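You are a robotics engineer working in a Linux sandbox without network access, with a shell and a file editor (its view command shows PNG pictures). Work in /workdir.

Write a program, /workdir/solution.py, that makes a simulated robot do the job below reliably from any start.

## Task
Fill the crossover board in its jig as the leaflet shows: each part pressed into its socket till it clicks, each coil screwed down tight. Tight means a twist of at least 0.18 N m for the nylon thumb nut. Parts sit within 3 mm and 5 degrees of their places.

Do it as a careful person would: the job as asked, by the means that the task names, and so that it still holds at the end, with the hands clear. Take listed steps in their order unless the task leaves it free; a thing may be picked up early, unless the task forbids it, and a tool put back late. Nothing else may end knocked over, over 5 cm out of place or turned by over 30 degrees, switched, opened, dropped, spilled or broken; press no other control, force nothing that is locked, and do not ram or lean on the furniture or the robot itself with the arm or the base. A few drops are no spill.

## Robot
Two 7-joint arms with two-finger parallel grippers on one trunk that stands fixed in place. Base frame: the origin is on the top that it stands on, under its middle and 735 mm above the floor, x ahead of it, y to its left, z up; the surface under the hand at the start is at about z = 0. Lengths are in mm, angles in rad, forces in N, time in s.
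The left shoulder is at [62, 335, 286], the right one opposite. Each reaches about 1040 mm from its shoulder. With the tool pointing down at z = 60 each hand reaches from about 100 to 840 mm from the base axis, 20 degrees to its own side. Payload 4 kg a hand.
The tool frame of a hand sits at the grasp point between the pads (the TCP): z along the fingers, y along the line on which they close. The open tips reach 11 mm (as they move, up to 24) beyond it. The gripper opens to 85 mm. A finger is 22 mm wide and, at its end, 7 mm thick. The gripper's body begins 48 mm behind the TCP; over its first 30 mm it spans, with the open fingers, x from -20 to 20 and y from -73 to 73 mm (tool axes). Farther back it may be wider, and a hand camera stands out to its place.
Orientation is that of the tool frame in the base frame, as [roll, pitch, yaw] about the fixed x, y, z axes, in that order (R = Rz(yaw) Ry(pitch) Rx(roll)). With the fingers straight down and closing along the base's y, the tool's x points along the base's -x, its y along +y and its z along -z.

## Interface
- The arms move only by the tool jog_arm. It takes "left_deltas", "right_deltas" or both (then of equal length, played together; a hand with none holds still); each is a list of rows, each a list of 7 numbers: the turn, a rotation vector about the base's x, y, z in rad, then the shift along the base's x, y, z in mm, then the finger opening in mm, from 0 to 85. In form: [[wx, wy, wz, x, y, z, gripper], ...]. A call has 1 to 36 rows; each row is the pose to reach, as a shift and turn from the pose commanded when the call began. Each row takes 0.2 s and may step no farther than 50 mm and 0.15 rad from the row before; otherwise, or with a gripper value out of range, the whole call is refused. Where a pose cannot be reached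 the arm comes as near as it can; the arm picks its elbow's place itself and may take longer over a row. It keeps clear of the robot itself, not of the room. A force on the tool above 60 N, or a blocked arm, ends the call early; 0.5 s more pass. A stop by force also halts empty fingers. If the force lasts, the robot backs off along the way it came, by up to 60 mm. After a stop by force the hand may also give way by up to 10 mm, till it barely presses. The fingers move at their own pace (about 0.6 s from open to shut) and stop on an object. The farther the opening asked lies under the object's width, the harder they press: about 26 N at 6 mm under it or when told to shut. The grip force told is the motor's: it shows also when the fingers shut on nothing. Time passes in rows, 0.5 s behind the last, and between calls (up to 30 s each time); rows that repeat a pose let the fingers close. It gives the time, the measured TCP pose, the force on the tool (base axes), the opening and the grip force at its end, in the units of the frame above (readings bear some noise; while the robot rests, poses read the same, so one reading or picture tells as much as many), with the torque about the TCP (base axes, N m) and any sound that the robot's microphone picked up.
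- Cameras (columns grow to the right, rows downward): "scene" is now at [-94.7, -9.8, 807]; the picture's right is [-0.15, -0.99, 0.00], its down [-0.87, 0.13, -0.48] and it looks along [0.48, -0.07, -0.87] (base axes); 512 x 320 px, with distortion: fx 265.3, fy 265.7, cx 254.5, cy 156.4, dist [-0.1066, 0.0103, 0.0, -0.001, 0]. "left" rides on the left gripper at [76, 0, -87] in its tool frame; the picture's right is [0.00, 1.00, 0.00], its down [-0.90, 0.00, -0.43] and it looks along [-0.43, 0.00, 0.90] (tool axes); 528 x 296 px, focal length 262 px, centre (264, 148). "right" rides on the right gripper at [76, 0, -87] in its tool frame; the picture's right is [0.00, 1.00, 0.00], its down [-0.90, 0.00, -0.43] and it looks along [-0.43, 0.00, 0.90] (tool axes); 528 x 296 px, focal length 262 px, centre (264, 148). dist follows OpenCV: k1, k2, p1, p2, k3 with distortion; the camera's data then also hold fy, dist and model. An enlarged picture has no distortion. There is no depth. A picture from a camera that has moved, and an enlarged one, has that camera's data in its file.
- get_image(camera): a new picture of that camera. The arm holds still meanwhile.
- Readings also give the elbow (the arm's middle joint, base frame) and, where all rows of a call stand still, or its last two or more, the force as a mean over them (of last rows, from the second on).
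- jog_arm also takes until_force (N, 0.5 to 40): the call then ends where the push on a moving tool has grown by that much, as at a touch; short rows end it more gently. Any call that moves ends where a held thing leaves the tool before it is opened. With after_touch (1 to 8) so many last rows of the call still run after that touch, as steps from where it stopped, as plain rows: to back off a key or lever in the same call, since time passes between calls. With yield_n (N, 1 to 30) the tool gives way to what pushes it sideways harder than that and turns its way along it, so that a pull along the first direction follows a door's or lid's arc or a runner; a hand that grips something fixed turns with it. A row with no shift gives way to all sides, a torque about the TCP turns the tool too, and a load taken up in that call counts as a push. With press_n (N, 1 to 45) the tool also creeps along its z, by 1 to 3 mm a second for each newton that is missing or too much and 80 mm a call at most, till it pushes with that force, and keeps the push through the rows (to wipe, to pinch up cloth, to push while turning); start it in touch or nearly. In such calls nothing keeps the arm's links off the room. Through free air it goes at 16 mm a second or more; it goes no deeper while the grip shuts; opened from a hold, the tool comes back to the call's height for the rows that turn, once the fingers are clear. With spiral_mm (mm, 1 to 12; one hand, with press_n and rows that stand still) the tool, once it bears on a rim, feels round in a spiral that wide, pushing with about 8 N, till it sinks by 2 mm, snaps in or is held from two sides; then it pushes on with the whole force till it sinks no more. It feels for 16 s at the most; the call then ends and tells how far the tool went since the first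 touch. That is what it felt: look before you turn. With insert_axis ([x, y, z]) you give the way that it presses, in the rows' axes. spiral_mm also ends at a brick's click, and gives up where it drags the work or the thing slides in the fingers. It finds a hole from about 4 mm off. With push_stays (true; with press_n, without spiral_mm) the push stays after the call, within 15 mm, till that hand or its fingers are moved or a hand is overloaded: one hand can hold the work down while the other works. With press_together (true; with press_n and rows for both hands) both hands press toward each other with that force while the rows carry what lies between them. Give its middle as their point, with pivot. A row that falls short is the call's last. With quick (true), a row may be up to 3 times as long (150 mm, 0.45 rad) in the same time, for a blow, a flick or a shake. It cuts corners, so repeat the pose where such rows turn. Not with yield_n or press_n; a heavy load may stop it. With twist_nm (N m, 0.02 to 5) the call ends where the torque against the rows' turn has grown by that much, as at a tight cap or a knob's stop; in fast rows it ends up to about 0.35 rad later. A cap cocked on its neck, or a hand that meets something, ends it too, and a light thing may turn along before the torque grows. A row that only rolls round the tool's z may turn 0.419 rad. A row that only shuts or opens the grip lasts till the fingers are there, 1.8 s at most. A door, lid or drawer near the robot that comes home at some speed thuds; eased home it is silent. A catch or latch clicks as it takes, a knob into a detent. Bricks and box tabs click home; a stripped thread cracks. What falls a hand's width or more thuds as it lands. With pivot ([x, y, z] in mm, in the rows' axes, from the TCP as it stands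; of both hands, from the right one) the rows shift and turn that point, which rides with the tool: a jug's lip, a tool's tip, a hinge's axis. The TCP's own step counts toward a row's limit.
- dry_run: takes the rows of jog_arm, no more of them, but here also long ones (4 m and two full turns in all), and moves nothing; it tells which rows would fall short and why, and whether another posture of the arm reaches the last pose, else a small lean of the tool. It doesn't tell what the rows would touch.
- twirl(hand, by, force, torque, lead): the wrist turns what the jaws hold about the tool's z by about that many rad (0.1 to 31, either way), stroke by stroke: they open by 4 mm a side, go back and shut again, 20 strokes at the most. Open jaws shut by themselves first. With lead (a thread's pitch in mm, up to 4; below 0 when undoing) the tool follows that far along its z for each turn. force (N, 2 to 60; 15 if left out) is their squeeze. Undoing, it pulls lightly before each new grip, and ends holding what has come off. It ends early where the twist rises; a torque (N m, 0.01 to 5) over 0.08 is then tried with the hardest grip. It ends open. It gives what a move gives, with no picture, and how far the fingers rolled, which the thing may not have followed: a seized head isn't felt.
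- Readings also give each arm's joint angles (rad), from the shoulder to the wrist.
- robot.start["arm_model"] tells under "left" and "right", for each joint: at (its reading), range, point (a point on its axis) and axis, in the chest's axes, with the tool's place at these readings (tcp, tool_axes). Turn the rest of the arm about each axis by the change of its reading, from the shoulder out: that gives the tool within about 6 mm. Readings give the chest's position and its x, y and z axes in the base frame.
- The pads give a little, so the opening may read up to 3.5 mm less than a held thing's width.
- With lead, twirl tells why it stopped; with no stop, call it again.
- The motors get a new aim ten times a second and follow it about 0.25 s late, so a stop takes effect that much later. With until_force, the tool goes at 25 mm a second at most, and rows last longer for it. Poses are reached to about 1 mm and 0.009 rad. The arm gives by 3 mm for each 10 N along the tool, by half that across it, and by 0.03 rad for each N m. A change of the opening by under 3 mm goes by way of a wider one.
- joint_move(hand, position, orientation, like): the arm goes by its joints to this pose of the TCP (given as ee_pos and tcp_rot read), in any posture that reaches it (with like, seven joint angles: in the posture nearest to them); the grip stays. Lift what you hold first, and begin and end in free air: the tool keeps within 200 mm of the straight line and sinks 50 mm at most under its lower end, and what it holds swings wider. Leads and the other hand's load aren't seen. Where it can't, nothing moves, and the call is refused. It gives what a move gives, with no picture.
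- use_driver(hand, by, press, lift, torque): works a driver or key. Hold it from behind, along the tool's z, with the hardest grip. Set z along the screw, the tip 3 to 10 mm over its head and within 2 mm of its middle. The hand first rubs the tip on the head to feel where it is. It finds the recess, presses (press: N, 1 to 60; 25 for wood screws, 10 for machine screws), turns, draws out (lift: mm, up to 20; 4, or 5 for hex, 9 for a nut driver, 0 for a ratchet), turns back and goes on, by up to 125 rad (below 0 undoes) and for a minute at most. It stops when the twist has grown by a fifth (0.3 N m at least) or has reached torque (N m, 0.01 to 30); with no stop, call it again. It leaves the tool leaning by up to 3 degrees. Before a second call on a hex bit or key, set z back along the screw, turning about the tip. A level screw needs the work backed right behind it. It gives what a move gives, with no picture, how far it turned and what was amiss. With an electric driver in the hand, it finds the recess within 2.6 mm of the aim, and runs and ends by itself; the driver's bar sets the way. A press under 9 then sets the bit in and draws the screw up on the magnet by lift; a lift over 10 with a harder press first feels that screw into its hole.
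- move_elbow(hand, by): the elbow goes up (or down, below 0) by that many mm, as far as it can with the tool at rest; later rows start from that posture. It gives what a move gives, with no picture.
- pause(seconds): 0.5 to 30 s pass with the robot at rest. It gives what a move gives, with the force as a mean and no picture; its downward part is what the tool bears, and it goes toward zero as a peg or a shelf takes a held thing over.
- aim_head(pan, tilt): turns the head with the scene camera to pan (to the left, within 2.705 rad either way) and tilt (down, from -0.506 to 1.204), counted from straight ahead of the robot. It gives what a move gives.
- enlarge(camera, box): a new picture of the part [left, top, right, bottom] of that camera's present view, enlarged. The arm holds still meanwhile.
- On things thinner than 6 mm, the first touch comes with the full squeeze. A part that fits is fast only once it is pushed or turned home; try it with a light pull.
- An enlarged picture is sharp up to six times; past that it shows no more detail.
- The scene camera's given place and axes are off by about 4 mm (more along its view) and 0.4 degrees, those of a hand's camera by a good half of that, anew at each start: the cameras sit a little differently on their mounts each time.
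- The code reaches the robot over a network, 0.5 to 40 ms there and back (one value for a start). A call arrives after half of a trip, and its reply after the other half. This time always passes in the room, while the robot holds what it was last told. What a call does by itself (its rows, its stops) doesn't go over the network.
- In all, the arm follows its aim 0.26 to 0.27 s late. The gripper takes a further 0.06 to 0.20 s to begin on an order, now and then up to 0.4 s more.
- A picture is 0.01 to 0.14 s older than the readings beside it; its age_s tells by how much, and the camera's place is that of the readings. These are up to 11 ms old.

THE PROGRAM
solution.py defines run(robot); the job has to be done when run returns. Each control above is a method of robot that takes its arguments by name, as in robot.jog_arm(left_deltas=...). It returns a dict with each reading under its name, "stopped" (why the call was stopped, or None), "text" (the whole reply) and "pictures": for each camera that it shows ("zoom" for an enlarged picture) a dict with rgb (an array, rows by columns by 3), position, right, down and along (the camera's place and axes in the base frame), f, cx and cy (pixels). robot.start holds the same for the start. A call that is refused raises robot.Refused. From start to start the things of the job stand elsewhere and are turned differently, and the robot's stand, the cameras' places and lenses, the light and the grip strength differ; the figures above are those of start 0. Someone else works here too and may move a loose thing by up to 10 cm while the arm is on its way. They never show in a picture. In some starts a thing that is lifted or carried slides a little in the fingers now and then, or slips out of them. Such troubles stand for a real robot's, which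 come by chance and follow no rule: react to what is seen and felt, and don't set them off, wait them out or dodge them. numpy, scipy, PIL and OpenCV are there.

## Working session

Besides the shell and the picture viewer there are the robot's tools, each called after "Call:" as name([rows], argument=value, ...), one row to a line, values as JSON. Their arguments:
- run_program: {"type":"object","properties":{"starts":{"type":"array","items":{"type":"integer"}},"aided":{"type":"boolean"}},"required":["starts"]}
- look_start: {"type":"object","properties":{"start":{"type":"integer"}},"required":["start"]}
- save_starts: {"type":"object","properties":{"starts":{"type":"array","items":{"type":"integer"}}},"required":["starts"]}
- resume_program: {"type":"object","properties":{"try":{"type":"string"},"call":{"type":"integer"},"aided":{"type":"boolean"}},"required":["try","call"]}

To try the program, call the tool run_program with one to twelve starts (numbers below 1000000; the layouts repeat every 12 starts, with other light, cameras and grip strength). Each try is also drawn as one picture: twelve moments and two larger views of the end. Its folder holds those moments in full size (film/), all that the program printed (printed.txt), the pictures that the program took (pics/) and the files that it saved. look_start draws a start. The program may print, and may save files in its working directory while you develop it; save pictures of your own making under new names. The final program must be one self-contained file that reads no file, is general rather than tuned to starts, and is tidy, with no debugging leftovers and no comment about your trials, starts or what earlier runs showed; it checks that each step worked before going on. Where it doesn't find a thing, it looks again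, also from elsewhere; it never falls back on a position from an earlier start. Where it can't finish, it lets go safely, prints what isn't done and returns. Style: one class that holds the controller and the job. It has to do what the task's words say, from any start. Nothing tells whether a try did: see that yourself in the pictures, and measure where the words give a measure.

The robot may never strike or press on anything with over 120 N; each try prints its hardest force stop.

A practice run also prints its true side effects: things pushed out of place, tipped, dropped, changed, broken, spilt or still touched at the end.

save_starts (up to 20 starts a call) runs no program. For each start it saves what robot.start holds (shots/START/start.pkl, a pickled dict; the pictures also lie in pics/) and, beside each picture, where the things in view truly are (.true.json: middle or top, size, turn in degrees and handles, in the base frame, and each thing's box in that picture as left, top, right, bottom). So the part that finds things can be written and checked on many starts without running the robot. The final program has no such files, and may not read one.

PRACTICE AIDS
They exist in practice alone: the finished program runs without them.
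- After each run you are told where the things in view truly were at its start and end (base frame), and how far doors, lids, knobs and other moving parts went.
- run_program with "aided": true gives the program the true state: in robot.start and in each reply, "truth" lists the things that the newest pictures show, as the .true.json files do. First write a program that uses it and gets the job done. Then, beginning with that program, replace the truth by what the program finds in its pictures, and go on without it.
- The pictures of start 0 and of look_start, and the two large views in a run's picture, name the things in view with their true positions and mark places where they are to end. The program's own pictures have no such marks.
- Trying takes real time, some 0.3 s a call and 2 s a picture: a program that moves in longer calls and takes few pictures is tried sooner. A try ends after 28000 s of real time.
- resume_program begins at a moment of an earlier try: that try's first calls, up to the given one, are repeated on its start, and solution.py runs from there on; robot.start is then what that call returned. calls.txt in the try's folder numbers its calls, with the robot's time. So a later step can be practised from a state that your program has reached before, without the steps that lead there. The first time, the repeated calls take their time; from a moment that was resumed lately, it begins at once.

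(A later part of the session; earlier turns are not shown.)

```bash
cd /workdir; cat src/50_robot.py src/52_find.py
```

```text
# ---------------------------------------------------------------- the controller and the job

class Job:
    """Drives the robot through the job. A step that fails raises RuntimeError and is tried anew."""

    def __init__(self, robot):
        self.robot, self.now = robot, robot.start
        self.arms = {hand: arm_of(robot.start["arm_model"][hand], robot.start["chest position"]) for hand in HANDS}
        self.grip = dict.fromkeys(HANDS, 85)
        self.load = dict.fromkeys(HANDS)
        self.mounts = {"left": HAND_CAMERA, "right": HAND_CAMERA, "scene": np.eye(4)}
        self.board = self.leaflet = self.head = None
        self.trunk = trunk_solids(self.arms.values())
        self.fixtures, self.things, self.mounted, self.leads, self.failed_grips, self.to_do = [], [], [], [], [], []
        self.has_dropped = self.has_moved = False

    # ------------------------------------------------------------ readings

    def call(self, control, **arguments):
        try:
            reply = getattr(self.robot, control)(**arguments)
        except self.robot.Refused as refusal:
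            raise RuntimeError(f"{control} was refused: {refusal}") from None
        if "left_ee_pos" in reply:
            self.now = reply
        self.has_moved = control not in ("pause", "enlarge")
        for hand, load in self.load.items():
            let_slip = hand + "_deltas" in arguments and "left the tool" in (reply.get("stopped") or "")
            if load and (let_slip or self.now[hand + "_opening"] < self.grip[hand] + 2.5):
                self.miss(self.load_pose(hand)[:3, 3])
                self.load[hand] = None
                raise RuntimeError(f"the {load.name} slipped out of the {hand} hand")
        return reply

    def miss(self, place):
        """Note that a part has fallen down here, to be looked for."""
        self.leads.append(place * [1, 1, 0])
        self.has_dropped = True

    def tool(self, hand):
        return pose(self.now[hand + "_ee_pos"], Rotation.from_euler("xyz", self.now[hand + "_tcp_rot"]).as_matrix())

    def joints(self, hand):
        return np.array(self.now[hand + "_joint angles"])

    def opening(self, hand):
        return min(85, max(0, round(self.now[hand + "_opening"])))

    def load_pose(self, hand):
        return self.tool(hand) @ self.load[hand].T

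    def present_grip(self, hand):
        return Record(T=inverse(self.load[hand].T), width=self.load[hand].width)

    # ------------------------------------------------------------ what is in the way

    def arm_solids(self, hand):
        return limb_solids(forward(self.arms[hand], self.joints(hand))[0]) + moved(self.tool(hand), hand_solids(self.opening(hand)))

    def load_solids(self, hand):
        return part_solids(self.load[hand].name, self.load_pose(hand)) if self.load[hand] else []

    def standing_solids(self):
        """The trunk, the board as filled so far, what stands round it, and the desk to the right of the bench."""
        solids = self.trunk + [s for thing in self.fixtures + self.mounted for s in part_solids(thing.name, thing.T)]
        if self.board is not None:
            solids += board_solids(self.board) + [block((-600, 600), (-BENCH_HALF_WIDTH - 30, -1200), (-20, 200), self.board)]
        return solids + (leaflet_solids(self.leaflet) if self.leaflet is not None else [])

    def obstacles(self, without=None):
        solids = self.standing_solids()
        for thing in self.things:
            if thing is not without:
                radius = 32 if thing.colour == "coil" else 21
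                solids += part_solids(thing.name, thing.T) if thing.name else [solid(pose(thing.place), (radius, radius, 12), True)]
        return solids

    def room(self, hand, poses, solids, opening=None, load=None):
        """The least room for the hand at these poses: of its fingers and load, and of all behind them less a margin."""
        fingers, body = hand_skin(self.grip[hand] if opening is None else opening)
        if load:
            fingers = np.vstack([fingers] + [skin(s, 9) for s in part_solids(load.name, load.T)])
        return min(clearance(solids, placed(poses, fingers), floor=-3).min(), clearance(solids, placed(poses, body), 26).min() - 6)

    def limb_room(self, hand, q, solids):
        places = forward(self.arms[hand], q)[0]
        others = [s for s in solids if np.linalg.norm(s.T[:2, 3] - self.arms[hand].base[:2]) > 1]
        return clearance(others, limb_points(places), 100).min() - LIMB_RADIUS

    # ------------------------------------------------------------ moving

    def rows(self, hand, path, openings=None):
        T = self.tool(hand)
        turns = spin_of(path[:, :3, :3] @ T[:3, :3].T)
        for before, vector in zip(turns, turns[1:]):
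            if np.linalg.norm(vector - before) > np.pi:
                vector -= 2 * np.pi * unit(vector)
        return np.c_[turns, path[:, :3, 3] - T[:3, 3], openings or [self.grip[hand]] * len(path)].tolist()

    def jog(self, hand, path, openings=None, **options):
        """Run through up to 36 poses. Unless the options ask for a stop, one is a failure."""
        reply = self.call("jog_arm", **{hand + "_deltas": self.rows(hand, np.asarray(path), openings)}, **options)
        if "left the tool" in (reply["stopped"] or ""):
            return self.jog(hand, path, openings, **options)
        if reply["stopped"] and not options:
            raise RuntimeError(f"the {hand} hand was stopped: {reply['stopped']}")
        return reply

    def slide(self, hand, T, step=40.0, **options):
        return self.jog(hand, straight(self.tool(hand), T, step)[:36], **options)

    def settle(self, hand, T, within=0.45):
        """Go straight to a pose nearby and correct what is amiss."""
        for _ in range(4):
            self.jog(hand, [*straight(self.tool(hand), T, 20), T])
            distance, angle = gap(self.tool(hand), T)
            if distance < within and angle < within / 50:
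                return
        if distance > 2 + within:
            raise RuntimeError(f"the {hand} hand doesn't reach its pose")

    def set_grip(self, hand, opening):
        self.grip[hand] = int(np.clip(round(opening), 0, 85))
        return self.jog(hand, [self.tool(hand)])

    def falls_short(self, hand, path):
        return f"{hand} hand would fall short" in self.call("dry_run", **{hand + "_deltas": self.rows(hand, path)})

    def raise_elbow(self, hand):
        arm = self.arms[hand]
        q, strain = posture(arm, self.tool(hand))
        sag = forward(arm, q)[0][3, 2] - forward(arm, self.joints(hand))[0][3, 2]
        if np.isfinite(strain) and sag > 14:
            self.call("move_elbow", hand=hand, by=float(sag))

    def route(self, hand, stations):
        """Joint angles and tool poses, a row apart, on the way by the joints through these poses."""
        arm, start = self.arms[hand], self.tool(hand)
        goals, strain = posture(arm, np.array(stations))
        if not np.isfinite(strain).all():
            return None
        here, strain = posture(arm, start)
        here = here if np.isfinite(strain) and abs(here[6] - self.joints(hand)[6]) < 2 else self.joints(hand)
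        q = np.vstack([np.linspace(a, b, 600) for a, b in zip([here, *goals], goals)])
        T = forward(arm, q)[1]
        effort = np.maximum(np.linalg.norm(np.diff(T[:, :3, 3], axis=0), axis=1) / 40,
                            np.linalg.norm(spin_of(T[1:, :3, :3] @ np.swapaxes(T[:-1, :3, :3], 1, 2)), axis=1) / 0.12).cumsum()
        picks = np.searchsorted(effort, np.linspace(0, effort[-1], int(effort[-1]) + 2)[1:-1])
        return np.vstack([q[picks], goals[-1:]]), np.concatenate([T[picks], stations[-1][None]])

    def travel(self, hand, goal):
        """Go to a pose through free air, over what is in the way."""
        start, solids = self.tool(hand), self.obstacles() + self.arm_solids(other(hand)) + self.load_solids(other(hand))
        ends = np.array([start, goal])

        def leeway(q, poses):
            return min(self.room(hand, poses, solids, load=self.load[hand]), self.limb_room(hand, q, solids) + 8)

        at_ends, ways = leeway(posture(self.arms[hand], ends)[0], ends), []
        for height, hub in DETOURS:
            up, over = ([shifted(T, (height - T[2, 3]) * Z)] if height > T[2, 3] + 5 else [] for T in ends)
            if route := self.route(hand, up + ([self.outward(hand, *hub)] if hub else []) + over + [goal]):
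                ways.append((leeway(*route), route))
                if ways[-1][0] >= min(14, at_ends - 0.5) or len(ways) > 7 and ways[-1][0] >= min(6, at_ends - 0.5):
                    break
        room, route = max(ways, key=lambda way: way[0], default=(-np.inf, None))
        if room < min(3, at_ends - 3):
            raise RuntimeError(f"the {hand} hand finds no free way")
        self.follow(hand, *route)

    def follow(self, hand, q, path):
        while len(path):
            count = min(len(path), 36)
            while count and self.falls_short(hand, path[:count]):
                count //= 2
            if count:
                self.jog(hand, path[:count])
            else:
                count = min(len(path), 6)
                T = path[count - 1]
                self.call("joint_move", hand=hand, position=T[:3, 3].tolist(), like=q[count - 1].tolist(),
                          orientation=Rotation.from_matrix(T[:3, :3]).as_euler("xyz").tolist())
            self.raise_elbow(hand)
            q, path = q[count:], path[count:]

    def outward(self, hand, bearing, reach, height):
        """The pose with the tool down at a bearing from the shoulder, counted toward the hand's own side."""
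        R = turn(2, bearing * DEG * (1 if hand == "left" else -1))
        return pose(self.arms[hand].base * [1, 1, 0] + R @ [reach, 0, height], R @ axes(-Z, X))

    def rest_pose(self, hand):
        return self.outward(hand, 66, 400, 300)

    def resting_solids(self, hand):
        q, _ = posture(self.arms[hand], self.rest_pose(hand))
        return limb_solids(forward(self.arms[hand], q)[0]) + moved(self.rest_pose(hand), hand_solids(85))

    def park(self, hand):
        if gap(self.tool(hand), self.rest_pose(hand))[0] > 20:
            self.travel(hand, self.rest_pose(hand))

    # ------------------------------------------------------------ pictures

    def picture(self, camera, box):
        """An enlarged picture. It is a little older than the readings, so the arms first come to rest."""
        if self.has_moved:
            self.call("pause", seconds=0.5)
        shot = self.call("enlarge", camera=camera, box=[int(round(edge)) for edge in box])["pictures"]["zoom"]
        if camera == "scene":
            given = self.head = pose(shot["position"], axes(shot["along"], shot["right"]))
            blinds = self.trunk + self.arm_solids("left") + self.arm_solids("right")
        else:
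            given = self.tool(camera)
            blinds = moved(given, finger_solids(self.opening(camera))) + self.arm_solids(other(camera)) + self.trunk
        return new_view(shot["rgb"], shot["f"], (shot["cx"], shot["cy"]), given @ self.mounts[camera], blinds)

    def close_up(self, camera, point, span):
        """An enlarged picture that shows about this many mm from left to right round a point."""
        shot = self.robot.start["pictures"][camera]
        T = self.tool(camera) @ self.mounts[camera] if camera in HANDS else self.head
        whole, size = new_view(None, shot["f"], (shot["cx"], shot["cy"]), T), np.array(shot["rgb"].shape[1::-1])
        half = size / 2 * np.clip(span * pixels_per_mm(whole, point) / size[0], 1 / 6, 1)
        middle = np.clip(project(whole, point), half, size - half)
        return self.picture(camera, [*(middle - half), *(middle + half)])

    def viewpoint(self, hand, point, distance, slant, views=(), without=None, twist=0):
        """An easy, free pose from which the hand's camera sees a point at about this slant, and not as these views do."""
        mount, solids = self.mounts[hand], self.obstacles(without) + self.resting_solids(other(hand))
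        R = np.repeat(LOOKING_DOWN, len(SIGHT_LINES), axis=0)
        sight = (R @ mount[:3, :3] @ np.tile(SIGHT_LINES, (len(LOOKING_DOWN), 1))[..., None])[..., 0]
        eyes = point - distance * sight
        poses = pose(eyes - R @ mount[:3, 3], R)
        q, cost = posture(self.arms[hand], poses)
        cost += 3 * np.abs(np.arccos(-sight[:, 2]) - slant * DEG) + 0.5 * np.abs(q - self.joints(hand)).max(1) + 2 * (1 + R[:, 2, 2])
        for view in views:
            cost += 5 * np.maximum(40 * DEG - np.arccos(np.clip(sight @ unit(point - view.T[:3, 3]), -1, 1)), 0)
            cost += 4 * np.maximum(twist * DEG - np.arccos(np.clip(R[:, :, 1] @ view.T[:3, 0], -1, 1)), 0)
        halo = np.broadcast_to(point + 12 * np.array([X, -X, Y, -Y, 0 * X]) + 6 * Z, (len(eyes), 5, 3))
        screens = [s for s in solids if 0 < distance_to([s], point) < distance]
        cost += hidden(screens, halo, eyes[:, None]) @ [0.7, 0.7, 0.7, 0.7, 4] + np.linalg.norm(point - self.arms[hand].shoulder) / 250
        for k in np.argsort(cost)[:min(400, np.isfinite(cost).sum())]:
            if self.room(hand, poses[k], solids) > 16 and self.limb_room(hand, q[k], solids) > 20:
                return Record(hand=hand, T=poses[k], cost=cost[k])
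        return Record(hand=None, T=None, cost=np.inf)

    def look(self, hand, point, distance, slant, span, views=(), without=None, twist=0):
        viewpoint = self.viewpoint(hand, point, distance, slant, views, without, twist)
        if viewpoint.T is None:
            raise RuntimeError(f"the {hand} camera has no view of {np.round(point)}")
        self.travel(hand, viewpoint.T)
        return self.close_up(hand, point, span)

    # ------------------------------------------------------------ finding things

    def scene_plan(self):
        """The bench as the head sees it, with the arms swung aside."""
        for hand in HANDS:
            self.park(hand)
        middle = -170 if self.board is None else self.board[1, 3]
        self.call("aim_head", pan=float(middle / 1700), tilt=1.1)
        tiles = [self.picture("scene", (x, y, x + 184, y + 115)) for y in (102, 35, 170) for x in (164, 0, 328)]
        return plan_view(tiles, (-120, 780), (middle - 650, middle + 650), 10)

    def note_standing(self, plan):
        """Note the leaflet, the racks and the cartons."""
        covered = silhouette(plan, plan.blinds + board_solids(self.board))
        if self.leaflet is None:
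            self.leaflet = find_leaflet(plan, covered)
        if self.leaflet is not None:
            plan.blinds += leaflet_solids(self.leaflet)
        for found in find_wooden(plan, covered | silhouette(plan, plan.blinds)):
            same = [old for old in self.fixtures if gap(old.T, found.T)[0] < 100]
            if self.on_bench(found.T[:3, 3])[0] and all(found.score > old.score for old in same):
                self.fixtures = [old for old in self.fixtures if not any(old is s for s in same)] + [found]

    def on_bench(self, places):
        local = np.abs(placed(inverse(self.board), np.reshape(places, (-1, 3))))
        return (local[:, 1] < BENCH_HALF_WIDTH - 15) & (local[:, 0] < 375)

    def in_the_open(self, places, margin=0.0):
        """Whether places lie on the bench and not under the leaflet, in a carton or in the robot."""
        solids = self.trunk + [s for thing in self.fixtures if thing.name == "carton" for s in part_solids(thing.name, thing.T)]
        if self.leaflet is not None:
            solids.append(block(*np.stack([LEAFLET.min(0), LEAFLET.max(0)], 1), self.leaflet))
        return self.on_bench(places) & (distance_to(solids, np.reshape(places, (-1, 3))) > margin)

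    def note_spots(self, plan, places):
        """Note the spots that may be loose parts. Tells at which of these places one would have been seen."""
        solids = plan.blinds + board_solids(self.board)[1 if self.has_dropped else 0:] + (leaflet_solids(self.leaflet) if self.leaflet is not None else [])
        solids += [s for thing in self.fixtures + self.mounted if thing.name != "rack" for s in part_solids(thing.name, thing.T)]
        covered = cv2.dilate(silhouette(plan, solids).astype(np.uint8), np.ones((5, 5))) > 0
        for spot in spots_in(plan, covered):
            same = [thing for thing in self.things if np.linalg.norm((thing.place - spot.place)[:2]) < (26 if spot.colour == "coil" else 17)
                    and set(names_for(thing.colour)) & set(names_for(spot.colour))]
            for thing in same:
                thing.strength = max(thing.strength, spot.strength)
            if not same and self.in_the_open(spot.place)[0]:
                self.things.append(spot)
        seen = cv2.erode((plan.seen & ~covered).astype(np.uint8), np.ones((15, 15)), borderValue=0)
        return sample(seen, project(plan, places)[None])[0] > 0

    def find_the_board(self):
        """Find the board, and learn from its rings how the cameras sit."""
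        plan = self.scene_plan()
        self.board = find_board(plan)
        if self.board is None:
            raise RuntimeError("the board isn't in sight")
        self.note_standing(plan)
        middle = placed(self.board, [(-20, 0, 0)])[0]
        views = {"scene": [self.close_up("scene", middle, 380)]}
        for hand in HANDS:
            self.park(other(hand))
            views[hand] = []
            for _ in range(3):
                views[hand].append(self.look(hand, middle, 240, 27, 290, views[hand], twist=75))
        sightings = [(camera, view, find_rings(view, self.board)) for camera in views for view in views[camera]]
        if any(sum(np.isfinite(rings[:, 0]).sum() > 7 for camera, _, rings in sightings if camera == hand) < 2 for hand in HANDS):
            raise RuntimeError("the sockets aren't in sight")
        self.board, corrections = calibrate(sightings, self.board)
        self.mounts = {camera: mount @ corrections[camera] for camera, mount in self.mounts.items()}
        self.leaflet, self.fixtures = None, []

    def survey(self, everywhere=False):
        """Look over the bench with the head, and with the hands where the head doesn't see, or everywhere."""
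        places = placed(self.board, [(x, y, 10 - SOCKET_LEVEL) for x in range(-330, 210, 15) for y in range(-540, 541, 15)])
        plan = self.scene_plan()
        self.note_standing(plan)
        places = places[self.in_the_open(places, 25) & (distance_to(board_solids(self.board), places) > 25)]
        unseen = places[~self.note_spots(plan, places) | everywhere]
        for _ in range(12 if everywhere else 3):
            near = np.linalg.norm(unseen[:, None] - unseen, axis=-1) < 150
            if not len(unseen) or near.sum(1).max() < 45:
                break
            cluster = near[near.sum(1).argmax()]
            seen = self.scan(unseen[cluster].mean(0), unseen)
            unseen = unseen[~seen & ~cluster] if seen[cluster].mean() < 0.5 else unseen[~seen]

    def scan(self, point, places=np.zeros((1, 3)), distance=390):
        """Look for things round a point with a hand's camera. Tells which of these places it saw."""
        hand = self.looking_hand(point, distance, 0)
        if not hand:
            return np.zeros(len(places), bool)
        self.park(other(hand))
        self.travel(hand, self.viewpoint(hand, point, distance, 0).T)
        tiles = [self.picture(hand, (x, y, x + 300, y + 168)) for y in (0, 128) for x in (0, 228)]
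        plan = plan_view(tiles, *((middle - 0.8 * distance, middle + 0.8 * distance) for middle in point[:2]), 10)
        self.note_standing(plan)
        return self.note_spots(plan, places)

    def looking_hand(self, point, distance, slant, without=None):
        """The empty hand that has the easiest view of a point, or None."""
        viewpoints = [self.viewpoint(hand, point, distance, slant, without=without) for hand in HANDS if not self.load[hand]]
        return min(viewpoints, key=lambda viewpoint: viewpoint.cost).hand if viewpoints else None

    def forget(self, thing):
        self.things = [kept for kept in self.things if kept is not thing]

    def levels_at(self, place):
        """The heights of the surfaces on which a part near this place may lie."""
        tops = [(part_solids(rack.name, rack.T)[0], 2 * rack.T[2, 3]) for rack in self.fixtures if rack.name == "rack"]
        tops += [(board_solids(self.board)[0], level) for level in (SOCKET_LEVEL - SOCKET_HEIGHT, SOCKET_LEVEL)]
        depths = [(-distance_to([solid(s.T, s.half + 99 * Z)], place), level) for s, level in tops]
        return [0] * all(depth < 15 for depth, _ in depths) + [level for depth, level in depths if depth > -5]

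    def examine(self, spot):
        """Look at a spot from two sides, and from two more if in doubt. It becomes a measured part, or is forgotten."""
        hand, views = self.looking_hand(spot.place, 200, 22, spot), []
        spot.strength -= 1
        if not hand or spot.strength < -2:
            return self.forget(spot)
        self.park(other(hand))
        taken = [part_solids(thing.name, thing.T)[0] for thing in self.things + self.mounted if thing.name]
        for slant, least in ((22, 0.38), (35, 0.3)):
            for _ in range(2):
                views.append(self.look(hand, spot.place, 200, slant, 175 if spot.colour == "coil" else 135, views, spot))
                views[-1].blinds += self.standing_solids()
            fits = identify(views, spot, self.levels_at(spot.place), taken)
            sound = [fit for fit in fits if fit.quality > least and fit.score > 42]
            if len(sound) == len(fits):
                break
        self.forget(spot)
        for fit in sound:
            colour = KINDS[fit.name].colour
            for thing in self.things:
                explained = thing.colour in ("white", "grey", colour) or colour == "coil"
                if not thing.name and explained and distance_to(part_solids(fit.name, fit.T), thing.place) < 2:
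                    self.forget(thing)
            self.things.append(Record(name=fit.name, T=fit.T, colour=colour, place=fit.T[:3, 3], strength=2, failures=spot.failures))
```

```bash
cd /workdir; cat src/54_plan.py src/30_plan.py src/28_parts.py
```

```text
    # ------------------------------------------------------------ planning

    def free_grips(self, hand, thing, dislike):
        """The grips on a thing that this hand can take and lift, the best first. dislike gives a cost for grips in the thing's frame."""
        arm, solids = self.arms[hand], self.obstacles(thing) + self.resting_solids(other(hand))
        poses, widths, costs = grips_on(thing.name, thing.T)
        q, strain = posture(arm, poses)
        strain += 0.4 * posture(arm, shifted(poses, -APPROACH * poses[:, :3, 2]))[1] + 0.12 * np.abs(q[:, 6])
        for T in self.failed_grips:
            strain += 1.2 * ((np.linalg.norm(poses[:, :3, 3] - T[:3, 3], axis=1) < 15) & (poses[:, :3, 0] @ T[:3, 0] > 0.96))
        plays, margins, extras = np.array(GRIP_PLAYS).T
        costs = (costs + strain + dislike(thing.name, inverse(thing.T) @ poses))[:, None] + extras
        order = np.argsort(costs, axis=None)[:np.isfinite(costs).sum()]
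        near = [s for s in solids if distance_to([s], thing.place) < 90]
        body = np.vstack([skin(s, 9) for s in part_solids(thing.name, thing.T)])
        touching, blocked = min(clearance(near, body, floor=-99).min(), 1), {}
        for k, option in zip(*np.unravel_index(order, costs.shape)):
            T, opening, turned = poses[k], round(widths[k] + 2 * plays[option]), poses[k, :3, :3].tobytes()
            if blocked.get(turned, 0) > 12 or clearance(near, placed(T, hand_skin(opening)[0]), 4, -3).min() < margins[option]:
                continue
            way_in = min(self.room(hand, backed(T, [0, 12, 28, APPROACH]), solids, opening), self.room(hand, T, solids, round(widths[k])))
            if way_in < margins[option] or self.limb_room(hand, q[k], solids) < 10:
                blocked[turned] = blocked.get(turned, 0) + (1 if way_in > -12 else 5)
                continue
            for way in (Z, -T[:3, 2]):
                lifts = np.outer([5, 14, 28, 45], way)
                if (clearance(near, body + lifts[:, None]).min() > touching - 1.5 and np.isfinite(posture(arm, shifted(T, lifts[-1]))[1])
                        and self.room(hand, shifted(T, lifts), solids, round(widths[k])) >= margins[option]):
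                    yield Record(hand=hand, T=inverse(thing.T) @ T, width=widths[k], opening=opening, lift=lifts[-1], cost=costs[k, option])
                    break

    def seating(self, hand, name, grip, target):
        """The easiest free tool pose at which a grip (in the part's frame) has the part at its target, or None."""
        kind, arm, solids = KINDS[name], self.arms[hand], self.obstacles() + self.resting_solids(other(hand))
        turns = turn(2, np.arange(0, 360, 15 if kind.bore else 360 if kind.keyed else 180) * DEG)
        parts = target @ pose(R=np.vstack([turns, turns @ turn(0, np.pi)]) if kind.bore else turns)
        poses = parts @ grip.T
        q, cost = posture(arm, poses)
        cost += 0.3 * posture(arm, shifted(poses, 45 * Z))[1] + 0.15 * np.abs(q[:, 6])
        cost[poses[:, 2, 2] > (-0.99 if name == "thumb nut" else -0.3)] = np.inf
        for k in np.argsort(cost)[:np.isfinite(cost).sum()]:
            T = shifted(poses[k], 3 * Z)
            ways = np.vstack([shifted(T, np.outer([0, 20, 45], Z)), backed(T, [15, 30, 50])])
            if self.room(hand, ways, solids, round(grip.width + 7)) > 2 and self.limb_room(hand, q[k], solids) > 10:
                return Record(T=poses[k], part=parts[k], cost=cost[k])
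        return None

    def meeting(self, hand, giver, taker):
        """The easiest free pose of the part for a handover from this hand, or None."""
        parts, solids = meeting_poses(hand, giver.T, taker.T), self.obstacles()
        hands, grips = (hand, other(hand)), (giver, taker)
        postures = [posture(self.arms[h], parts @ grip.T) for h, grip in zip(hands, grips)]
        over_board = distance_to(board_solids(self.board)[:1], parts[:, :3, 3] * [1, 1, 0]) < 40
        cost = sum(strain + 0.05 * np.abs(q[:, 6]) for q, strain in postures) + parts[:, 2, 3] / 120 + 0.5 * over_board
        for k in np.argsort(cost)[:min(250, np.isfinite(cost).sum())]:
            ways = [parts[k] @ np.vstack([backed(giver.T, [0, 70]), inspection_poses(giver.T)]),
                    parts[k] @ backed(taker.T, [0, APPROACH])]
            limbs = [limb_solids(forward(self.arms[h], q[k])[0]) for h, (q, _) in zip(hands, postures)]
            if all(self.room(h, way, solids + limb, 50) > 12 and self.limb_room(h, q[k], solids + limb) > 20 and posture(self.arms[h], way)[1].max() < 2
                   for h, way, limb, (q, _) in zip(hands, ways, limbs[::-1], postures)):
                return Record(T=parts[k], cost=cost[k])
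        return None

    def handover_plan(self, hand, name, giver, takers, target):
        """Which of these grips the other hand takes the part over with, and where, so that it can seat it; or None."""
        plans = []
        for taker in takers[:2]:
            seat = self.seating(other(hand), name, taker, target)
            meeting = seat and self.meeting(hand, giver, taker)
            if meeting:
                plans.append(Record(taker=taker, T=meeting.T, cost=taker.cost + seat.cost + 0.5 * meeting.cost - 2))
        return min(plans, key=lambda plan: plan.cost, default=None)

    def grip_to_finish(self, hand, thing, target):
        """The best grip of this hand from which the thing gets to its target without being put down, or None."""
        best, tried, name = None, {}, thing.name
        if not KINDS[name].bore and not np.isfinite(posture(self.arms[other(hand)], target @ pose(28 * Z, turn(2, np.array([0, np.pi])) @ axes(-Z, X)))[1]).any():
            return None
        for grip in islice(self.free_grips(hand, thing, hopeless), 600):
            if best and grip.cost > best.cost - best.sequel + 0.8 or sum(tried.values()) > 14:
                break
            turned = np.round(grip.T[:3, :3], 2).tobytes()
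            if tried.get(turned, 0) > (0 if KINDS[name].bore else 1):
                continue
            takers = [] if KINDS[name].bore else takeovers(name, grip.T, grip.width)
            if not KINDS[name].bore and not takers:
                continue
            tried[turned] = tried.get(turned, 0) + 1
            sequel = self.handover_plan(hand, name, grip, takers, target) if takers else self.seating(hand, name, grip, target)
            if sequel and (best is None or grip.cost + sequel.cost < best.cost):
                best, grip.sequel, grip.cost = grip, sequel.cost, grip.cost + sequel.cost
        return best

    def grip_to_move(self, thing):
        """The best grip for putting a thing somewhere else, or None."""
        grips = [grip for hand in HANDS for grip in islice(self.free_grips(hand, thing, lambda *grips: 3.0 * ~can_lay_flat(*grips)), 1)]
        return min(grips, key=lambda grip: grip.cost, default=None)

    def parking_place(self, hand):
        """The tool's and the load's pose for putting it down in the open, so that it can be mounted from there."""
        name, grip, arm = self.load[hand].name, self.present_grip(hand), self.arms[hand]
        solids = self.obstacles() + self.resting_solids(other(hand))
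        up = resting_side(name, grip.T, self.load_pose(hand)[2, :3])
        level = pose(R=axes(up, grip.T[:3, 1]).T)
        points = [skin(s, 5) for s in part_solids(name)] + [placed(grip.T, hand_skin(round(grip.width))[0])]
        level = shifted(level, -placed(level, np.vstack(points))[:, 2].min() * Z)
        places = placed(self.board, [(x, y, -SOCKET_LEVEL) for x in range(-220, 200, 15) for y in range(-420, 421, 15)]) * [1, 1, 0]
        places = places[self.in_the_open(places)]
        reach = np.array([np.linalg.norm((places - a.shoulder)[:, :2], axis=1) for a in self.arms.values()])
        cost = (np.maximum(np.abs(reach - 470) - 150, 0).sum(0) / 60 + np.linalg.norm(places - self.tool(hand)[:3, 3], axis=1) / 500
                - np.minimum(distance_to(solids, places + 4 * Z), 80) / 12 - openness(solids, places + 4 * Z) / 30)
        best = np.argsort(cost)[:60]
        parts = (pose(places[best, None], turn(2, np.arange(0, 360, 20) * DEG)) @ level).reshape(-1, 4, 4)
        q, strain = posture(arm, parts @ grip.T)
        cost = np.repeat(cost[best], 18) + strain + posture(arm, shifted(parts @ grip.T, 40 * Z))[1] + 0.2 * np.abs(q[:, 6])
        target, choices = next((T for kind, T in self.to_do if kind == name), None), []
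        for k in np.argsort(cost)[:np.isfinite(cost).sum()]:
            T, thing = parts[k] @ grip.T, Record(name=name, T=parts[k], place=parts[k, :3, 3])
            if any(gap(part, parts[k])[0] < 40 and gap(part, parts[k])[1] < 1 for _, part in choices):
                continue
            if self.room(hand, backed(T, [0, APPROACH]), solids, round(grip.width + 16)) > 2 and self.limb_room(hand, q[k], solids) > 10:
                choices.append((T, parts[k]))
                if target is None or not can_lay_flat(name, grip.T) or any(self.grip_to_finish(h, thing, target) for h in HANDS):
                    return choices[-1]
                if len(choices) == 5:
                    break
        if not choices:
            raise RuntimeError(f"there is no free spot for the {name}")
        return choices[0]

    def drag_plan(self, thing):
        """A pose at which shut fingers bear on a part's top, and a free shift that gets the part into the open; or None."""
        solids, tip = self.obstacles(thing), tip_reach(0)
        body = np.vstack([skin(s, 9) for s in part_solids(thing.name, thing.T)])
        touching, shifts = min(clearance(solids, body, floor=-99).min(), 1), grid_of(150, 15)
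        gain = openness(solids, thing.place + shifts) - np.linalg.norm(shifts, axis=1) / 6
        better = [shifts[k] for k in np.argsort(-gain) if gain[k] > gain[len(gain) // 2] + 8 and self.in_the_open(thing.place + shifts[k], 20)[0]]
        ways = [way for by in better for way in [np.linspace(0 * by, by, 9)] if clearance(solids, body + way[:, None], floor=-99).min() > touching - 1.5]
        R = np.array([spin(tilt * DEG * turn(2, way * DEG) @ X) @ turn(2, yaw * DEG) @ axes(-Z, X)
                      for tilt, way in [(0, 0), *product((10, 20, 30), range(0, 360, 30))] for yaw in range(0, 360, 15)])
        corners = np.c_[np.clip(-6 * R[:, 2, :2], -1, 1) * [9, 5], np.full(len(R), tip)]
        poses = pose(thing.place + extent(thing.name, thing.T[2, :3]) * Z - (R @ corners[..., None])[..., 0], R)
        plans = []
        for hand in HANDS:
            q, strain = posture(self.arms[hand], poses)
            for k in np.nonzero(np.isfinite(strain))[0]:
                room = self.room(hand, backed(poses[k], [0, 25, APPROACH]), solids, 0)
                if room > 1 and self.limb_room(hand, q[k], solids) > 10:
                    plans.append(Record(hand=hand, T=poses[k], room=min(room, 10), cost=strain[k] + 5 * (1 + R[k, 2, 2]) - min(room, 10) / 4))
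        for way, plan in product(ways[:20], sorted(plans, key=lambda plan: plan.cost)[:20]):
            path = np.vstack([shifted(plan.T, way), shifted(backed(plan.T, APPROACH), way[-1:])])
            if self.room(plan.hand, path, solids, 0) > 0.7 * plan.room and np.isfinite(posture(self.arms[plan.hand], path)[1]).all():
                plan.by = way[-1]
                return plan
        return None


# ---------------------------------------------------------------- grips

def pinches(name, up):
    """Where fingers can close on a part that has this direction up: line, width, middle, contact points and their area."""
    kind, half = KINDS[name], KINDS[name].half

    def face(a, b, reach_a, reach_b):
        ticks = [(np.arange(n) + 0.5) * 2 * reach / n - reach for reach in (reach_a, reach_b) for n in [int(1.5 * reach)]]
        points = np.array([s * a + t * b for s, t in product(*ticks)])
        return points, 4 * reach_a * reach_b / len(points)

    if kind.is_round:
        level = unit(np.cross(Z, up)) if abs(up[2]) < 0.99 else X
        ways = [(way, 2 * half[0], 0 * Z, *face(np.cross(Z, way), Z, 3.5, half[2])) for way in turn(2, np.arange(0, 180, 15) * DEG) @ level]
    else:
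        ways = [(X, 2 * half[0], 0 * Z, *face(Y, Z, half[1], half[2])), (Y, 2 * half[1], 0 * Z, *face(X, Z, half[0], half[2]))]
    if kind.pitch:
        tips = np.vstack([face(X, Y, 2.5, 2.5)[0] + side * kind.pitch / 2 * X for side in (1, -1)])
        ways.append((Z, 2 * half[2] + PIN_LENGTH, -PIN_LENGTH / 2 * Z, tips, 4.2))
    else:
        ways.append((Z, 2 * half[2], 0 * Z, *face(X, Y, 0.7 * half[0], 0.7 * half[0])))
    return [way for way in ways if abs(way[0] @ up) < 0.56]


def grips_on(name, T):
    """Tool poses that grip a part where it lies, with the width gripped and how poor each grip is."""
    R, poses, widths, costs = T[:3, :3], [], [], []
    aside, height = (a.ravel() for a in np.meshgrid(np.arange(-21, 21.1, 1.5), (1.4, 3.5, 6, 9, 13.5)))
    for (way, width, middle, points, cell), tilt, flip in product(pinches(name, R[2]), range(-60, 61, 12), (1, -1)):
        y, centre, tip = flip * R @ way, placed(T, [middle])[0], tip_reach(width)
        z = spin(tilt * DEG * y) @ unit(y * y[2] - Z)
        x = np.cross(y, z)
        corner = 11 * abs(x[2]) + (width / 2 + 9) * abs(y[2])
        depth = (max(lowest(name, T), 0) + height + corner - centre[2] - aside * x[2]) / z[2]
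        across, along = points @ R.T @ x - aside[:, None], points @ R.T @ z - depth[:, None]
        area = cell * ((np.abs(across) < 11) & (along < 0) & (along > -36)).sum(1)
        enough = 0.85 * cell * len(points) if KINDS[name].bore and not way[2] else 110
        good = area >= (0.65 * enough if KINDS[name].bore else 36)
        poses.append(pose(centre + np.outer(aside, x) + np.outer(depth - tip, z), np.stack([x, y, z], 1))[good])
        widths.append(np.full(good.sum(), width))
        costs.append((2.5 * np.maximum(1 - area / enough, 0) * (2 if KINDS[name].bore else 1) + 1.5 * (1 + z[2]) + abs(tilt) / 100
                      + 0.015 * np.abs(aside) + 0.03 * height + 2 * abs(y[2]) + 1.5 * way[2])[good])
    return np.vstack(poses), np.concatenate(widths), np.concatenate(costs)


def backed(T, by):
    """Tool poses drawn back along their own z."""
    return shifted(T, -np.multiply.outer(by, T[:3, 2]))


def clear_of_each_other(giver, width, taker, thickness, margin):
    """Whether the taker can come in and close, and the giver can open and leave. Poses are in the part's frame."""
    tests = ((giver, width, taker, thickness), (giver, width, backed(taker, [0, 10, 25, 55]), thickness + 8),
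             (taker, thickness, backed(giver, [0, 10, 25, 55]), width + 9))
    for portion, least in ((0, margin), (1, margin + 7)):
        for still, still_opening, moving, opening in tests:
            points = placed(inverse(still) @ moving, hand_skin(round(opening))[portion])
            if clearance(hand_solids(round(still_opening)), points, least + 0.1, -np.inf).min() < least:
                return False
    return True


def takeovers(name, giver, width, margin=1.7, least_cover=6.4):
    """The deepest grips on a part's top end that keep clear of the giver's grip. Poses are in the part's frame."""
    kind, found = KINDS[name], []
    thickness, height = 2 * kind.half[1:]
    covers = np.arange(min(height - 4, 19), least_cover, -0.55)
    for roll in np.arctan2(giver[1, 1], giver[0, 1]) + np.arange(4) * 90 * DEG if kind.is_round else (0, np.pi):
        takers = pose(np.outer(height / 2 - covers + tip_reach(thickness), Z), turn(2, roll) @ axes(-Z, X))
        if clear_of_each_other(giver, width, takers[-1], thickness, margin):
            k = bisect_left(takers[:-1], True, key=lambda taker: clear_of_each_other(giver, width, taker, thickness, margin))
            found.append(Record(T=takers[k], width=thickness, cost=25 / covers[k]))
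    return sorted(found, key=lambda grip: grip.cost)


def inspection_poses(giver):
    """The two poses from which a hand that has given a part away looks at it."""
    return backed(giver, 70) @ pose(np.outer([105, -105], Y))


def meeting_poses(hand, giver, taker):
    """Poses of a part at which this hand might give it to the other, for two grips in the part's frame."""
    middle = giver[:3, 2] + taker[:3, 2]
    frame = axes(giver[:3, 2] - taker[:3, 2], middle if np.linalg.norm(middle) > 0.1 else giver[:3, 0])
    level = axes(-Y if hand == "left" else Y, -Z)
    turns = np.array([turn(2, yaw * DEG) @ turn(0, pitch * DEG) @ level @ turn(2, roll * DEG) @ frame.T
                      for yaw, pitch, roll in product((-40, -20, 0, 20, 40), (-15, 0, 15), range(-180, 180, 20))])
    turns = turns[np.maximum(turns[:, 2] @ giver[:3, 2], turns[:, 2] @ taker[:3, 2]) < 0.1]
    return pose(np.array(list(product((330, 400, 460), (-70, 0, 70), (90, 125, 170))))[:, None], turns).reshape(-1, 4, 4)


def openness(solids, places):
    """How freely a hand can get at places on the bench."""
    return sum(np.minimum(distance_to(solids, places + z * Z), enough) for z, enough in ((0, 50), (70, 100), (140, 110)))


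def hopeless(name, grips):
    """Infinite for grips from which a part can't be mounted.

    These are grips on its ends, on a nut from the side, and those that hide a round part's pins from the hand's camera.
    """
    kind, poor = KINDS[name], np.abs(grips[:, 2, 1]) > 0.5
    if name == "thumb nut":
        poor |= np.abs(grips[:, 2, 2]) < 0.99
    if kind.is_round and kind.pitch:
        poor |= (grips @ HAND_CAMERA)[:, 2, 3] > -kind.half[2] - 25
    return np.where(poor, np.inf, 0)


def flat_side(name, grips):
    """The share of the direction to the wrist, in a part's frame, that may point up when the part lies flat."""
    kind = KINDS[name]
    return -grips[..., :3, 2] * ([0, 0, 1] if kind.bore else [1, 1, 0] if kind.is_round else [0, 1, 0])


def can_lay_flat(name, grips):
    return np.linalg.norm(flat_side(name, grips), axis=-1) > 0.65


def resting_side(name, grip, up):
    """The side of a part to turn up for putting it down: a flat one if the grip allows, else the one nearest to the given."""
    if can_lay_flat(name, grip):
        return unit(flat_side(name, grip))
    if KINDS[name].is_round and abs(up[2]) < 0.7:
        return unit(up * [1, 1, 0])
    return np.sign(up) * np.eye(3)[np.abs(up).argmax()]


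# ---------------------------------------------------------------- measuring a loose part

def names_for(colour):
    """The parts that a spot of this colour may be."""
    alike = ("white", "grey") if colour in ("white", "grey") else (colour,)
    return [name for name, kind in KINDS.items() if kind.colour in alike]


def extent(name, way):
    """How far a part's body reaches from its middle along directions in its own frame."""
    kind, way = KINDS[name], np.abs(way)
    return np.hypot(way[..., 0], way[..., 1]) * kind.half[0] + way[..., 2] * kind.half[2] if kind.is_round else way @ kind.half


def resting_turns(name):
    """The ways in which a part can rest on a level surface."""
    kind, side, yaws = KINDS[name], turn(0, 90 * DEG), turn(2, np.arange(0, 360, 6) * DEG)
    if kind.bore:
        return [np.eye(3)[None], yaws[:30] @ side]
    if kind.is_round:
        return [np.vstack([yaws @ side @ turn(2, roll * DEG) for roll in (0, 60, 120)]), yaws[:30:3] @ side @ side]
    lying = np.vstack([yaws @ side, yaws @ side.T]) if kind.keyed else yaws @ side
    return [lying, yaws[:60 if kind.keyed else 30] @ side @ side, yaws @ turn(1, 90 * DEG)]


def leaning_turns(name):
    """Turns that cover the ways in which a part can lean on something."""
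    kind, side = KINDS[name], turn(0, 90 * DEG)
    leans = spin(np.vstack([tilt * DEG * turn(2, np.arange(0, 360, 360 / count) * DEG) @ X for tilt, count in ((14, 6), (30, 12), (46, 16))]))
    if kind.bore:
        return leans
    if kind.is_round:
        return np.array([turn(2, yaw * DEG) @ turn(0, tilt * DEG) for yaw in range(0, 360, 10) for tilt in (0, 25, 45, 60, 75, 105, 120, 135)])
    return (turn(2, np.arange(0, 360, 12) * DEG)[:, None] @ np.vstack([leans @ side, np.eye(3)[None]])).reshape(-1, 3, 3)


def lowest(name, T):
    return T[2, 3] - extent(name, T[2, :3])


def free_fit(name, views, T, reaches=(3.5, 3, 2.5, 2, 1.5, 1.2, 0.9, 0.6, 0.5, 0.4)):
    """A fine fit that may tilt and rise, but not sink into the table."""
    T = fine_fit(name, views, T, (T, stiffness_of(np.eye(3), (5, 5, 5), (20, 20, 20))), reaches)
    if lowest(name, T) < -0.2:
        T = shifted(T, -lowest(name, T) * Z)
        T = fine_fit(name, views, T, (T, stiffness_of(np.eye(3), (5, 5, 0.03), (3, 3, 20))), reaches[-4:])
    return judge(name, views, T)


def best_of(fits):
    return max(fits, key=lambda fit: fit.score)


def rather(fit, rival):
    """A fit, unless its less likely rival explains the views clearly better."""
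    return rival if rival.score > fit.score + 0.12 * abs(fit.score) + 4 else fit


def polished(name, views, fit):
    """The best of the level fits right round this one."""
    close = [window(view, fit.T[:3, 3], KINDS[name].half.max() + 16, 4) for view in views]
    poses = pose(fit.T[:3, 3], turn(2, np.arange(-4, 5) * DEG) @ fit.T[:3, :3])
    fits = [judge(name, views, lying_fit(name, views, T, (0.7, 0.5, 0.4))) for T in rough_fits(name, close, poses, grid_of(2.4, 0.4), 0.3, 3)]
    return best_of([fit] + fits)


def measure(name, views, place, levels=(0,), taken=()):
    """The pose of a part near a place that explains the views best, if it rests on one of these levels."""
    coarse, fits = [window(view, place, KINDS[name].half.max() + 36, 2.2) for view in views], []
    shifts = grid_of(18, 1.5)
    shifts = shifts[(np.linalg.norm(shifts, axis=1) < 20) & ((distance_to(taken, place + shifts) > 3) | ~shifts.any(1))]
    for level, turns in product(levels, resting_turns(name)):
        poses = pose(np.r_[place[:2], level + extent(name, turns[0, 2])], turns)
        fits += [judge(name, views, lying_fit(name, views, T))
                 for T in rough_fits(name, coarse, poses, shifts, 1.0, 4 if len(turns) > 1 and not fits else 1)]
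    fit = best_of(polished(name, views, fit) for fit in sorted(fits, key=lambda fit: -fit.score)[:2])
    if fit.quality < 0.08 and fit.colour < 0.5:
        return fit
    poses = pose(np.r_[fit.T[:2, 3], max(levels) + KINDS[name].half.min()], leaning_turns(name))
    shifts = grid_of(7.5, 2.5, np.arange(min(levels) - max(levels), 12, 3.5))
    starts = [fit.T] + (rough_fits(name, coarse, poses, shifts, 1.6, 8) if fit.quality < 0.72 else [])
    return rather(fit, best_of(free_fit(name, views, T) for T in starts))


def identify(views, spot, levels, taken):
    """The parts that the views seem to show at a spot, apart from the solids already taken."""
    names, parts = names_for(spot.colour), []
    for name, kind in KINDS.items():
        if kind.colour in HUES and kind.colour != "wood" and name not in names:
            if sample(colour_map(views[0], kind.colour), project(views[0], spot.place + grid_of(12, 3))[None]).mean() > 0.25:
                names.append(name)
    for fit in sorted((measure(name, views, spot.place, levels, taken) for name in names), key=lambda fit: -fit.score):
        body = part_solids(fit.name, fit.T)[0]
        is_plausible = fit.quality > 0.27 and fit.score > 26 and fit.colour > 0.25
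        if is_plausible and distance_to(taken, np.vstack([skin(body, 6), fit.T[None, :3, 3]])).min() > -3:
            parts.append(fit)
            taken = [*taken, body]
    return parts


def measure_held(name, views, tool, T):
    """A held part's pose: it may have slid and turned between the pads, and a round one about its own axis."""
    kind, R = KINDS[name], tool[:3, :3]
    stiffness = stiffness_of(R, (4, 0.1, 4), (0.4, 10, 0.4))
    if kind.is_round:
        stiffness[3:, 3:] = stiffness_of(axes(T[:3, 2], R[:, 1]), (1, 1, 1), (10, 0.4 if kind.bore else 1, 25))[3:, 3:]
    close = [window(view, T[:3, 3], kind.half.max() + 22, 3.5) for view in views]
    poses = pose(T[:3, 3], spin(np.arange(-30, 31, 3)[:, None] * DEG * R[:, 1]) @ T[:3, :3])
    slid = rough_fits(name, close, poses, grid_of(9, 0.75)[:, [0, 2, 1]] @ R.T, 0.5, 4)

    def fitted(start, reaches=(0.9, 0.7, 0.5, 0.4, 0.3)):
        return judge(name, views, fine_fit(name, views, start, (start, stiffness), reaches))

    fit = best_of([fitted(T), fitted(T, (2, 1.5, 1.2, 0.9, 0.6, 0.4, 0.3))] + [fitted(P) for P in slid if gap(P, T)[0] < 2.5 and gap(P, T)[1] < 0.1])
    fit = rather(fit, best_of(map(fitted, slid)))
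    if kind.keyed or kind.is_round and kind.pitch:
        turned = best_of(judge(name, views, fit.T @ pose(R=turn(2, angle * DEG))) for angle in ([180] if kind.keyed else range(10, 180, 10)))
        fit = fitted(turned.T) if turned.score > fit.score + (4 if kind.keyed else 1) else fit
    return fit
```

```bash
cd /workdir; cat lg.sh; grep -n -A40 "INSTALL thumb" runs/016_start39/log.txt | cut -c1-420 | head -60; ls runs/016_start39 runs/016_start39/film
```

```text
#!/bin/bash
sed -e 's/the force on the tool changed by as much as was asked.*/FORCE/' -e 's/; the commanded pose.*//' -e "s/'insert_axis': \[0, 0, -1\]//" -e 's/  */ /g' "$@" | uniq | cut -c1-260
22:241 #166 real321 INSTALL thumb nut [ 322. -170.   41.]
23-  250 examine white [  99. -192.   10.] [0] ['grey terminal block q0.46 s58 c0.62 w126 [ 101.4 -192.9    7. ] up[0. 1. 0.]']
24-  262 examine white [ 125. -162.   10.] [0] ['resistor q0.63 s69 c0.59 w110 [ 124.4 -162.9    5.5] up[-0.  1. -0.]']
25-  275 examine white [ 309. -611.   10.] [0] ['resistor q0.56 s63 c0.47 w112 [ 308.1 -611.4    5.5] up[0. 1. 0.]']
26-  291 examine white [332. 336.  10.] [0] ['resistor q0.72 s78 c0.85 w109 [332.  336.2   5.5] up[-0.  1. -0.]']
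27-  309 examine white [ 363. -414.   10.] [0] ['thumb nut q0.65 s86 c0.67 w133 [ 358.2 -414.2    7. ] up[0. 0. 1.]']
28-  320 examine blue [ 359. -353.   10.] [0] ['blue capacitor q0.74 s102 c0.90 w138 [ 352.3 -352.8   10. ] up[-0. -1. -0.]']
29-  320 #218 pick thumb nut right [ 358. -414.    7.] c1.0 tilt0 play5 X grip[ 0.   -0.   18.25] z[-0.  0. -1.]
30-    in right d[0.25 0.5  0.17] r[0.2  0.   0.08]
31-    closed right 23.6 23.2 21.0 [-0.9, -0.3, -0.1]
32-    held thumb nut q0.52 s27 c0.41 w52 1 vs prior (tool) [-0.35  0.1   0.47] [ 0.11  0.82 -7.54] 
33-    346 #237 jog_arm right {'until_force': 4} F[-0.7, -0.1, 0.0] p[323.0, -169.4, 64.3] op23.2 ["stopped in row 10 (right hand): the force on the tool changed by as much as was asked; the commanded pose now lies on the row's line, as far along as the tool got"]
34-    height d[ 0.14 -0.23  5.1 ] r[ 0.    0.29 -0.23] [-0.7, -0.1, 0.0]
35-    height d[ 0.14 -0.23  5.1 ] r[ 0.    0.29 -0.23] [-0.7, -0.1, 0.0]
36-    471 #250 twirl right {'hand': 'right', 'by': 12, 'lead': 1.0, 'torque': 0.3} F[-0.3, -0.3, 0.2] p[322.0, -170.6, 62.9] op36.9 ['fingers rolled: 12.008', 'strokes: 6']
37-    544 #251 twirl right {'hand': 'right', 'by': 12, 'lead': 1.0, 'torque': 0.3} F[-0.2, 0.3, 1.1] p[322.1, -169.9, 65.1] op36.9 ['fingers rolled: 10.821', 'strokes: 7']
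38-    611 #252 twirl right {'hand': 'right', 'by': 12, 'lead': 1.0, 'torque': 0.3} F[0.5, 0.8, -0.2] p[322.1, -170.0, 66.5] op36.0 ['fingers rolled: 11.188', 'strokes: 7']
39-    686 #253 twirl right {'hand': 'right', 'by': 12, 'lead': 1.0, 'torque': 0.3} F[0.1, -0.5, 0.4] p[322.0, -170.4, 68.3] op36.7 ['fingers rolled: 6.318', 'strokes: 8', 'stopped: the twist at the wrist rose to the torque asked for']
40-    stands_out -0.007667015896615226 
41-690 #257 real923 INSTALL blue capacitor [265. -56.  38.]
42-  690 #257 pick blue capacitor left [ 352. -353.   10.] c1.8 tilt12 play5 X grip[ -0.8  -21.56 -11.18] z[0.04 0.97 0.23]
43-    in left d[-0.07 -0.08  0.61] r[ 0.09 -0.09 -0.02]
44-    closed left 20.0 20.2 16.4 [1.3, -0.7, 1.5]
45-    held blue capacitor q0.53 s56 c0.69 w105 2 vs prior (tool) [-0.43  0.08  0.  ] [ 1.49  0.78 -1.97] ERR[-0.01  0.36  0.14]
46-    in right d[ 0.5   0.14 -0.24] r[-0.03 -0.19  0.23]
47-    closed right 20.0 20.3 17.2 [0.4, 0.3, 1.2]
48-    held blue capacitor q0.50 s84 c0.69 w166 3 vs prior (tool) [ 0.43  0.01 -0.46] [-0.75 -1.25 -1.75] ERR[ 0.29 -0.12 -0.24]
49-    slid False d[ 0.08 -0.   -0.29] r[ 0.03  0.45 -0.01] own-vs-all d[ 0.17  0.01 -0.58] r[-0.06 -0.46  0.  ]
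50-    771 #305 jog_arm right {'until_force': 4} F[-0.7, 0.5, -2.3] p[264.6, -56.1, 70.9] op19.6 ["stopped in row 9 (right hand): the force on the tool changed by as much as was asked; the commanded pose now lies on the row's line, as far along as the tool got"]
51-    height d[-0.01 -0.05  4.58] r[ 0.06 -0.05 -0.1 ] [-0.7, 0.5, -2.3]
52-    height d[-0.01 -0.05  4.58] r[ 0.06 -0.05 -0.1 ] [-0.7, 0.5, -2.3]
53-    772 #306 jog_arm right {'press_n': 16, 'insert_axis': [0, 0, -1]} F[0.8, -2.8, 10.4] p[264.8, -55.9, 66.5] op19.6 ['heard: snap']
54-    stands_out -0.40637244849684606 ERR[ 0.17  0.07 -0.22]
55-776 #310 real1033 INSTALL blue capacitor [ 265. -284.   38.]
56-  790 examine blue [442. 141.  10.] [0] ['blue capacitor q0.67 s97 c0.88 w145 [441.  141.4  10. ] up[ 0.9  0.4 -0. ]']
57-  797 examine red [384. 172.  10.] [0] ['red capacitor q0.71 s77 c0.92 w108 [384.8 171.6   5.5] up[ 0.  1. -0.]']
58-  797 #328 pick blue capacitor left [441. 141.  10.] c4.9 tilt36 play3 Z grip[ 8.95 20.57 -3.  ] z[-0.52 -0.86  0.  ]
59-    in left d[-0.55  0.59 -0.63] r[-0.27  0.3   0.11]
60-    closed left 40.0 40.0 20.2 [0.0, 0.5, 0.7]
61-  818 set_aside left blue capacitor
62-    836 #341 jog_arm left {'until_force': 4} F[0.6, -0.4, 1.4] p[300.0, 36.5, 33.4] op40.0 ["stopped in row 16 (left hand): the force on the tool changed by as much as was asked; the commanded pose now lies on the row's line, as far along as the tool got"]
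runs/016_start39:
calls.txt
d0130.8_pick.pkl
d0157.2_exam.pkl
d0176.0_exam.pkl
d0188.0_exam.pkl
d0228.3_held.pkl
d0240.7_seat.pkl
d0249.6_exam.pkl
d0339.7_held.pkl
d0689.9_seat.pkl
d0740.7_held.pkl
d0756.0_held.pkl
d0765.6_hover.pkl
d0776.0_seat.pkl
d0843.6_exam.pkl
d0892.6_held.pkl
d0908.2_held.pkl
d0935.8_hover.pkl
d0947.1_seat.pkl
d0994.1_held.pkl
d1010.2_held.pkl
d1022.8_hover.pkl
d1035.8_seat.pkl
d1056.5_exam.pkl
d1115.3_exam.pkl
d1169.8_held.pkl
d1185.4_held.pkl
d1197.8_hover.pkl
d1210.7_seat.pkl
d1218.8_exam.pkl
d1267.6_held.pkl
d1283.8_held.pkl
d1302.8_hover.pkl
d1314.4_seat.pkl
d1337.7_term.pkl
d1348.6_term.pkl
d1364.2_term.pkl
film
film.png
log.txt
pics
plan0073.jpg
plan0081.jpg
plan0086.jpg
plan0150.jpg
printed.txt
solution.py
state0073.pkl
state0106.pkl
state0166.pkl
state0257.pkl
state0310.pkl
state0410.pkl
state0470.pkl
state0562.pkl

runs/016_start39/film:
00_0s.png
01_26s.png
02_70s.png
03_108s.png
04_170s.png
05_224s.png
06_322s.png
07_409s.png
08_761s.png
09_954s.png
10_1262s.png
11_1364s.png
```

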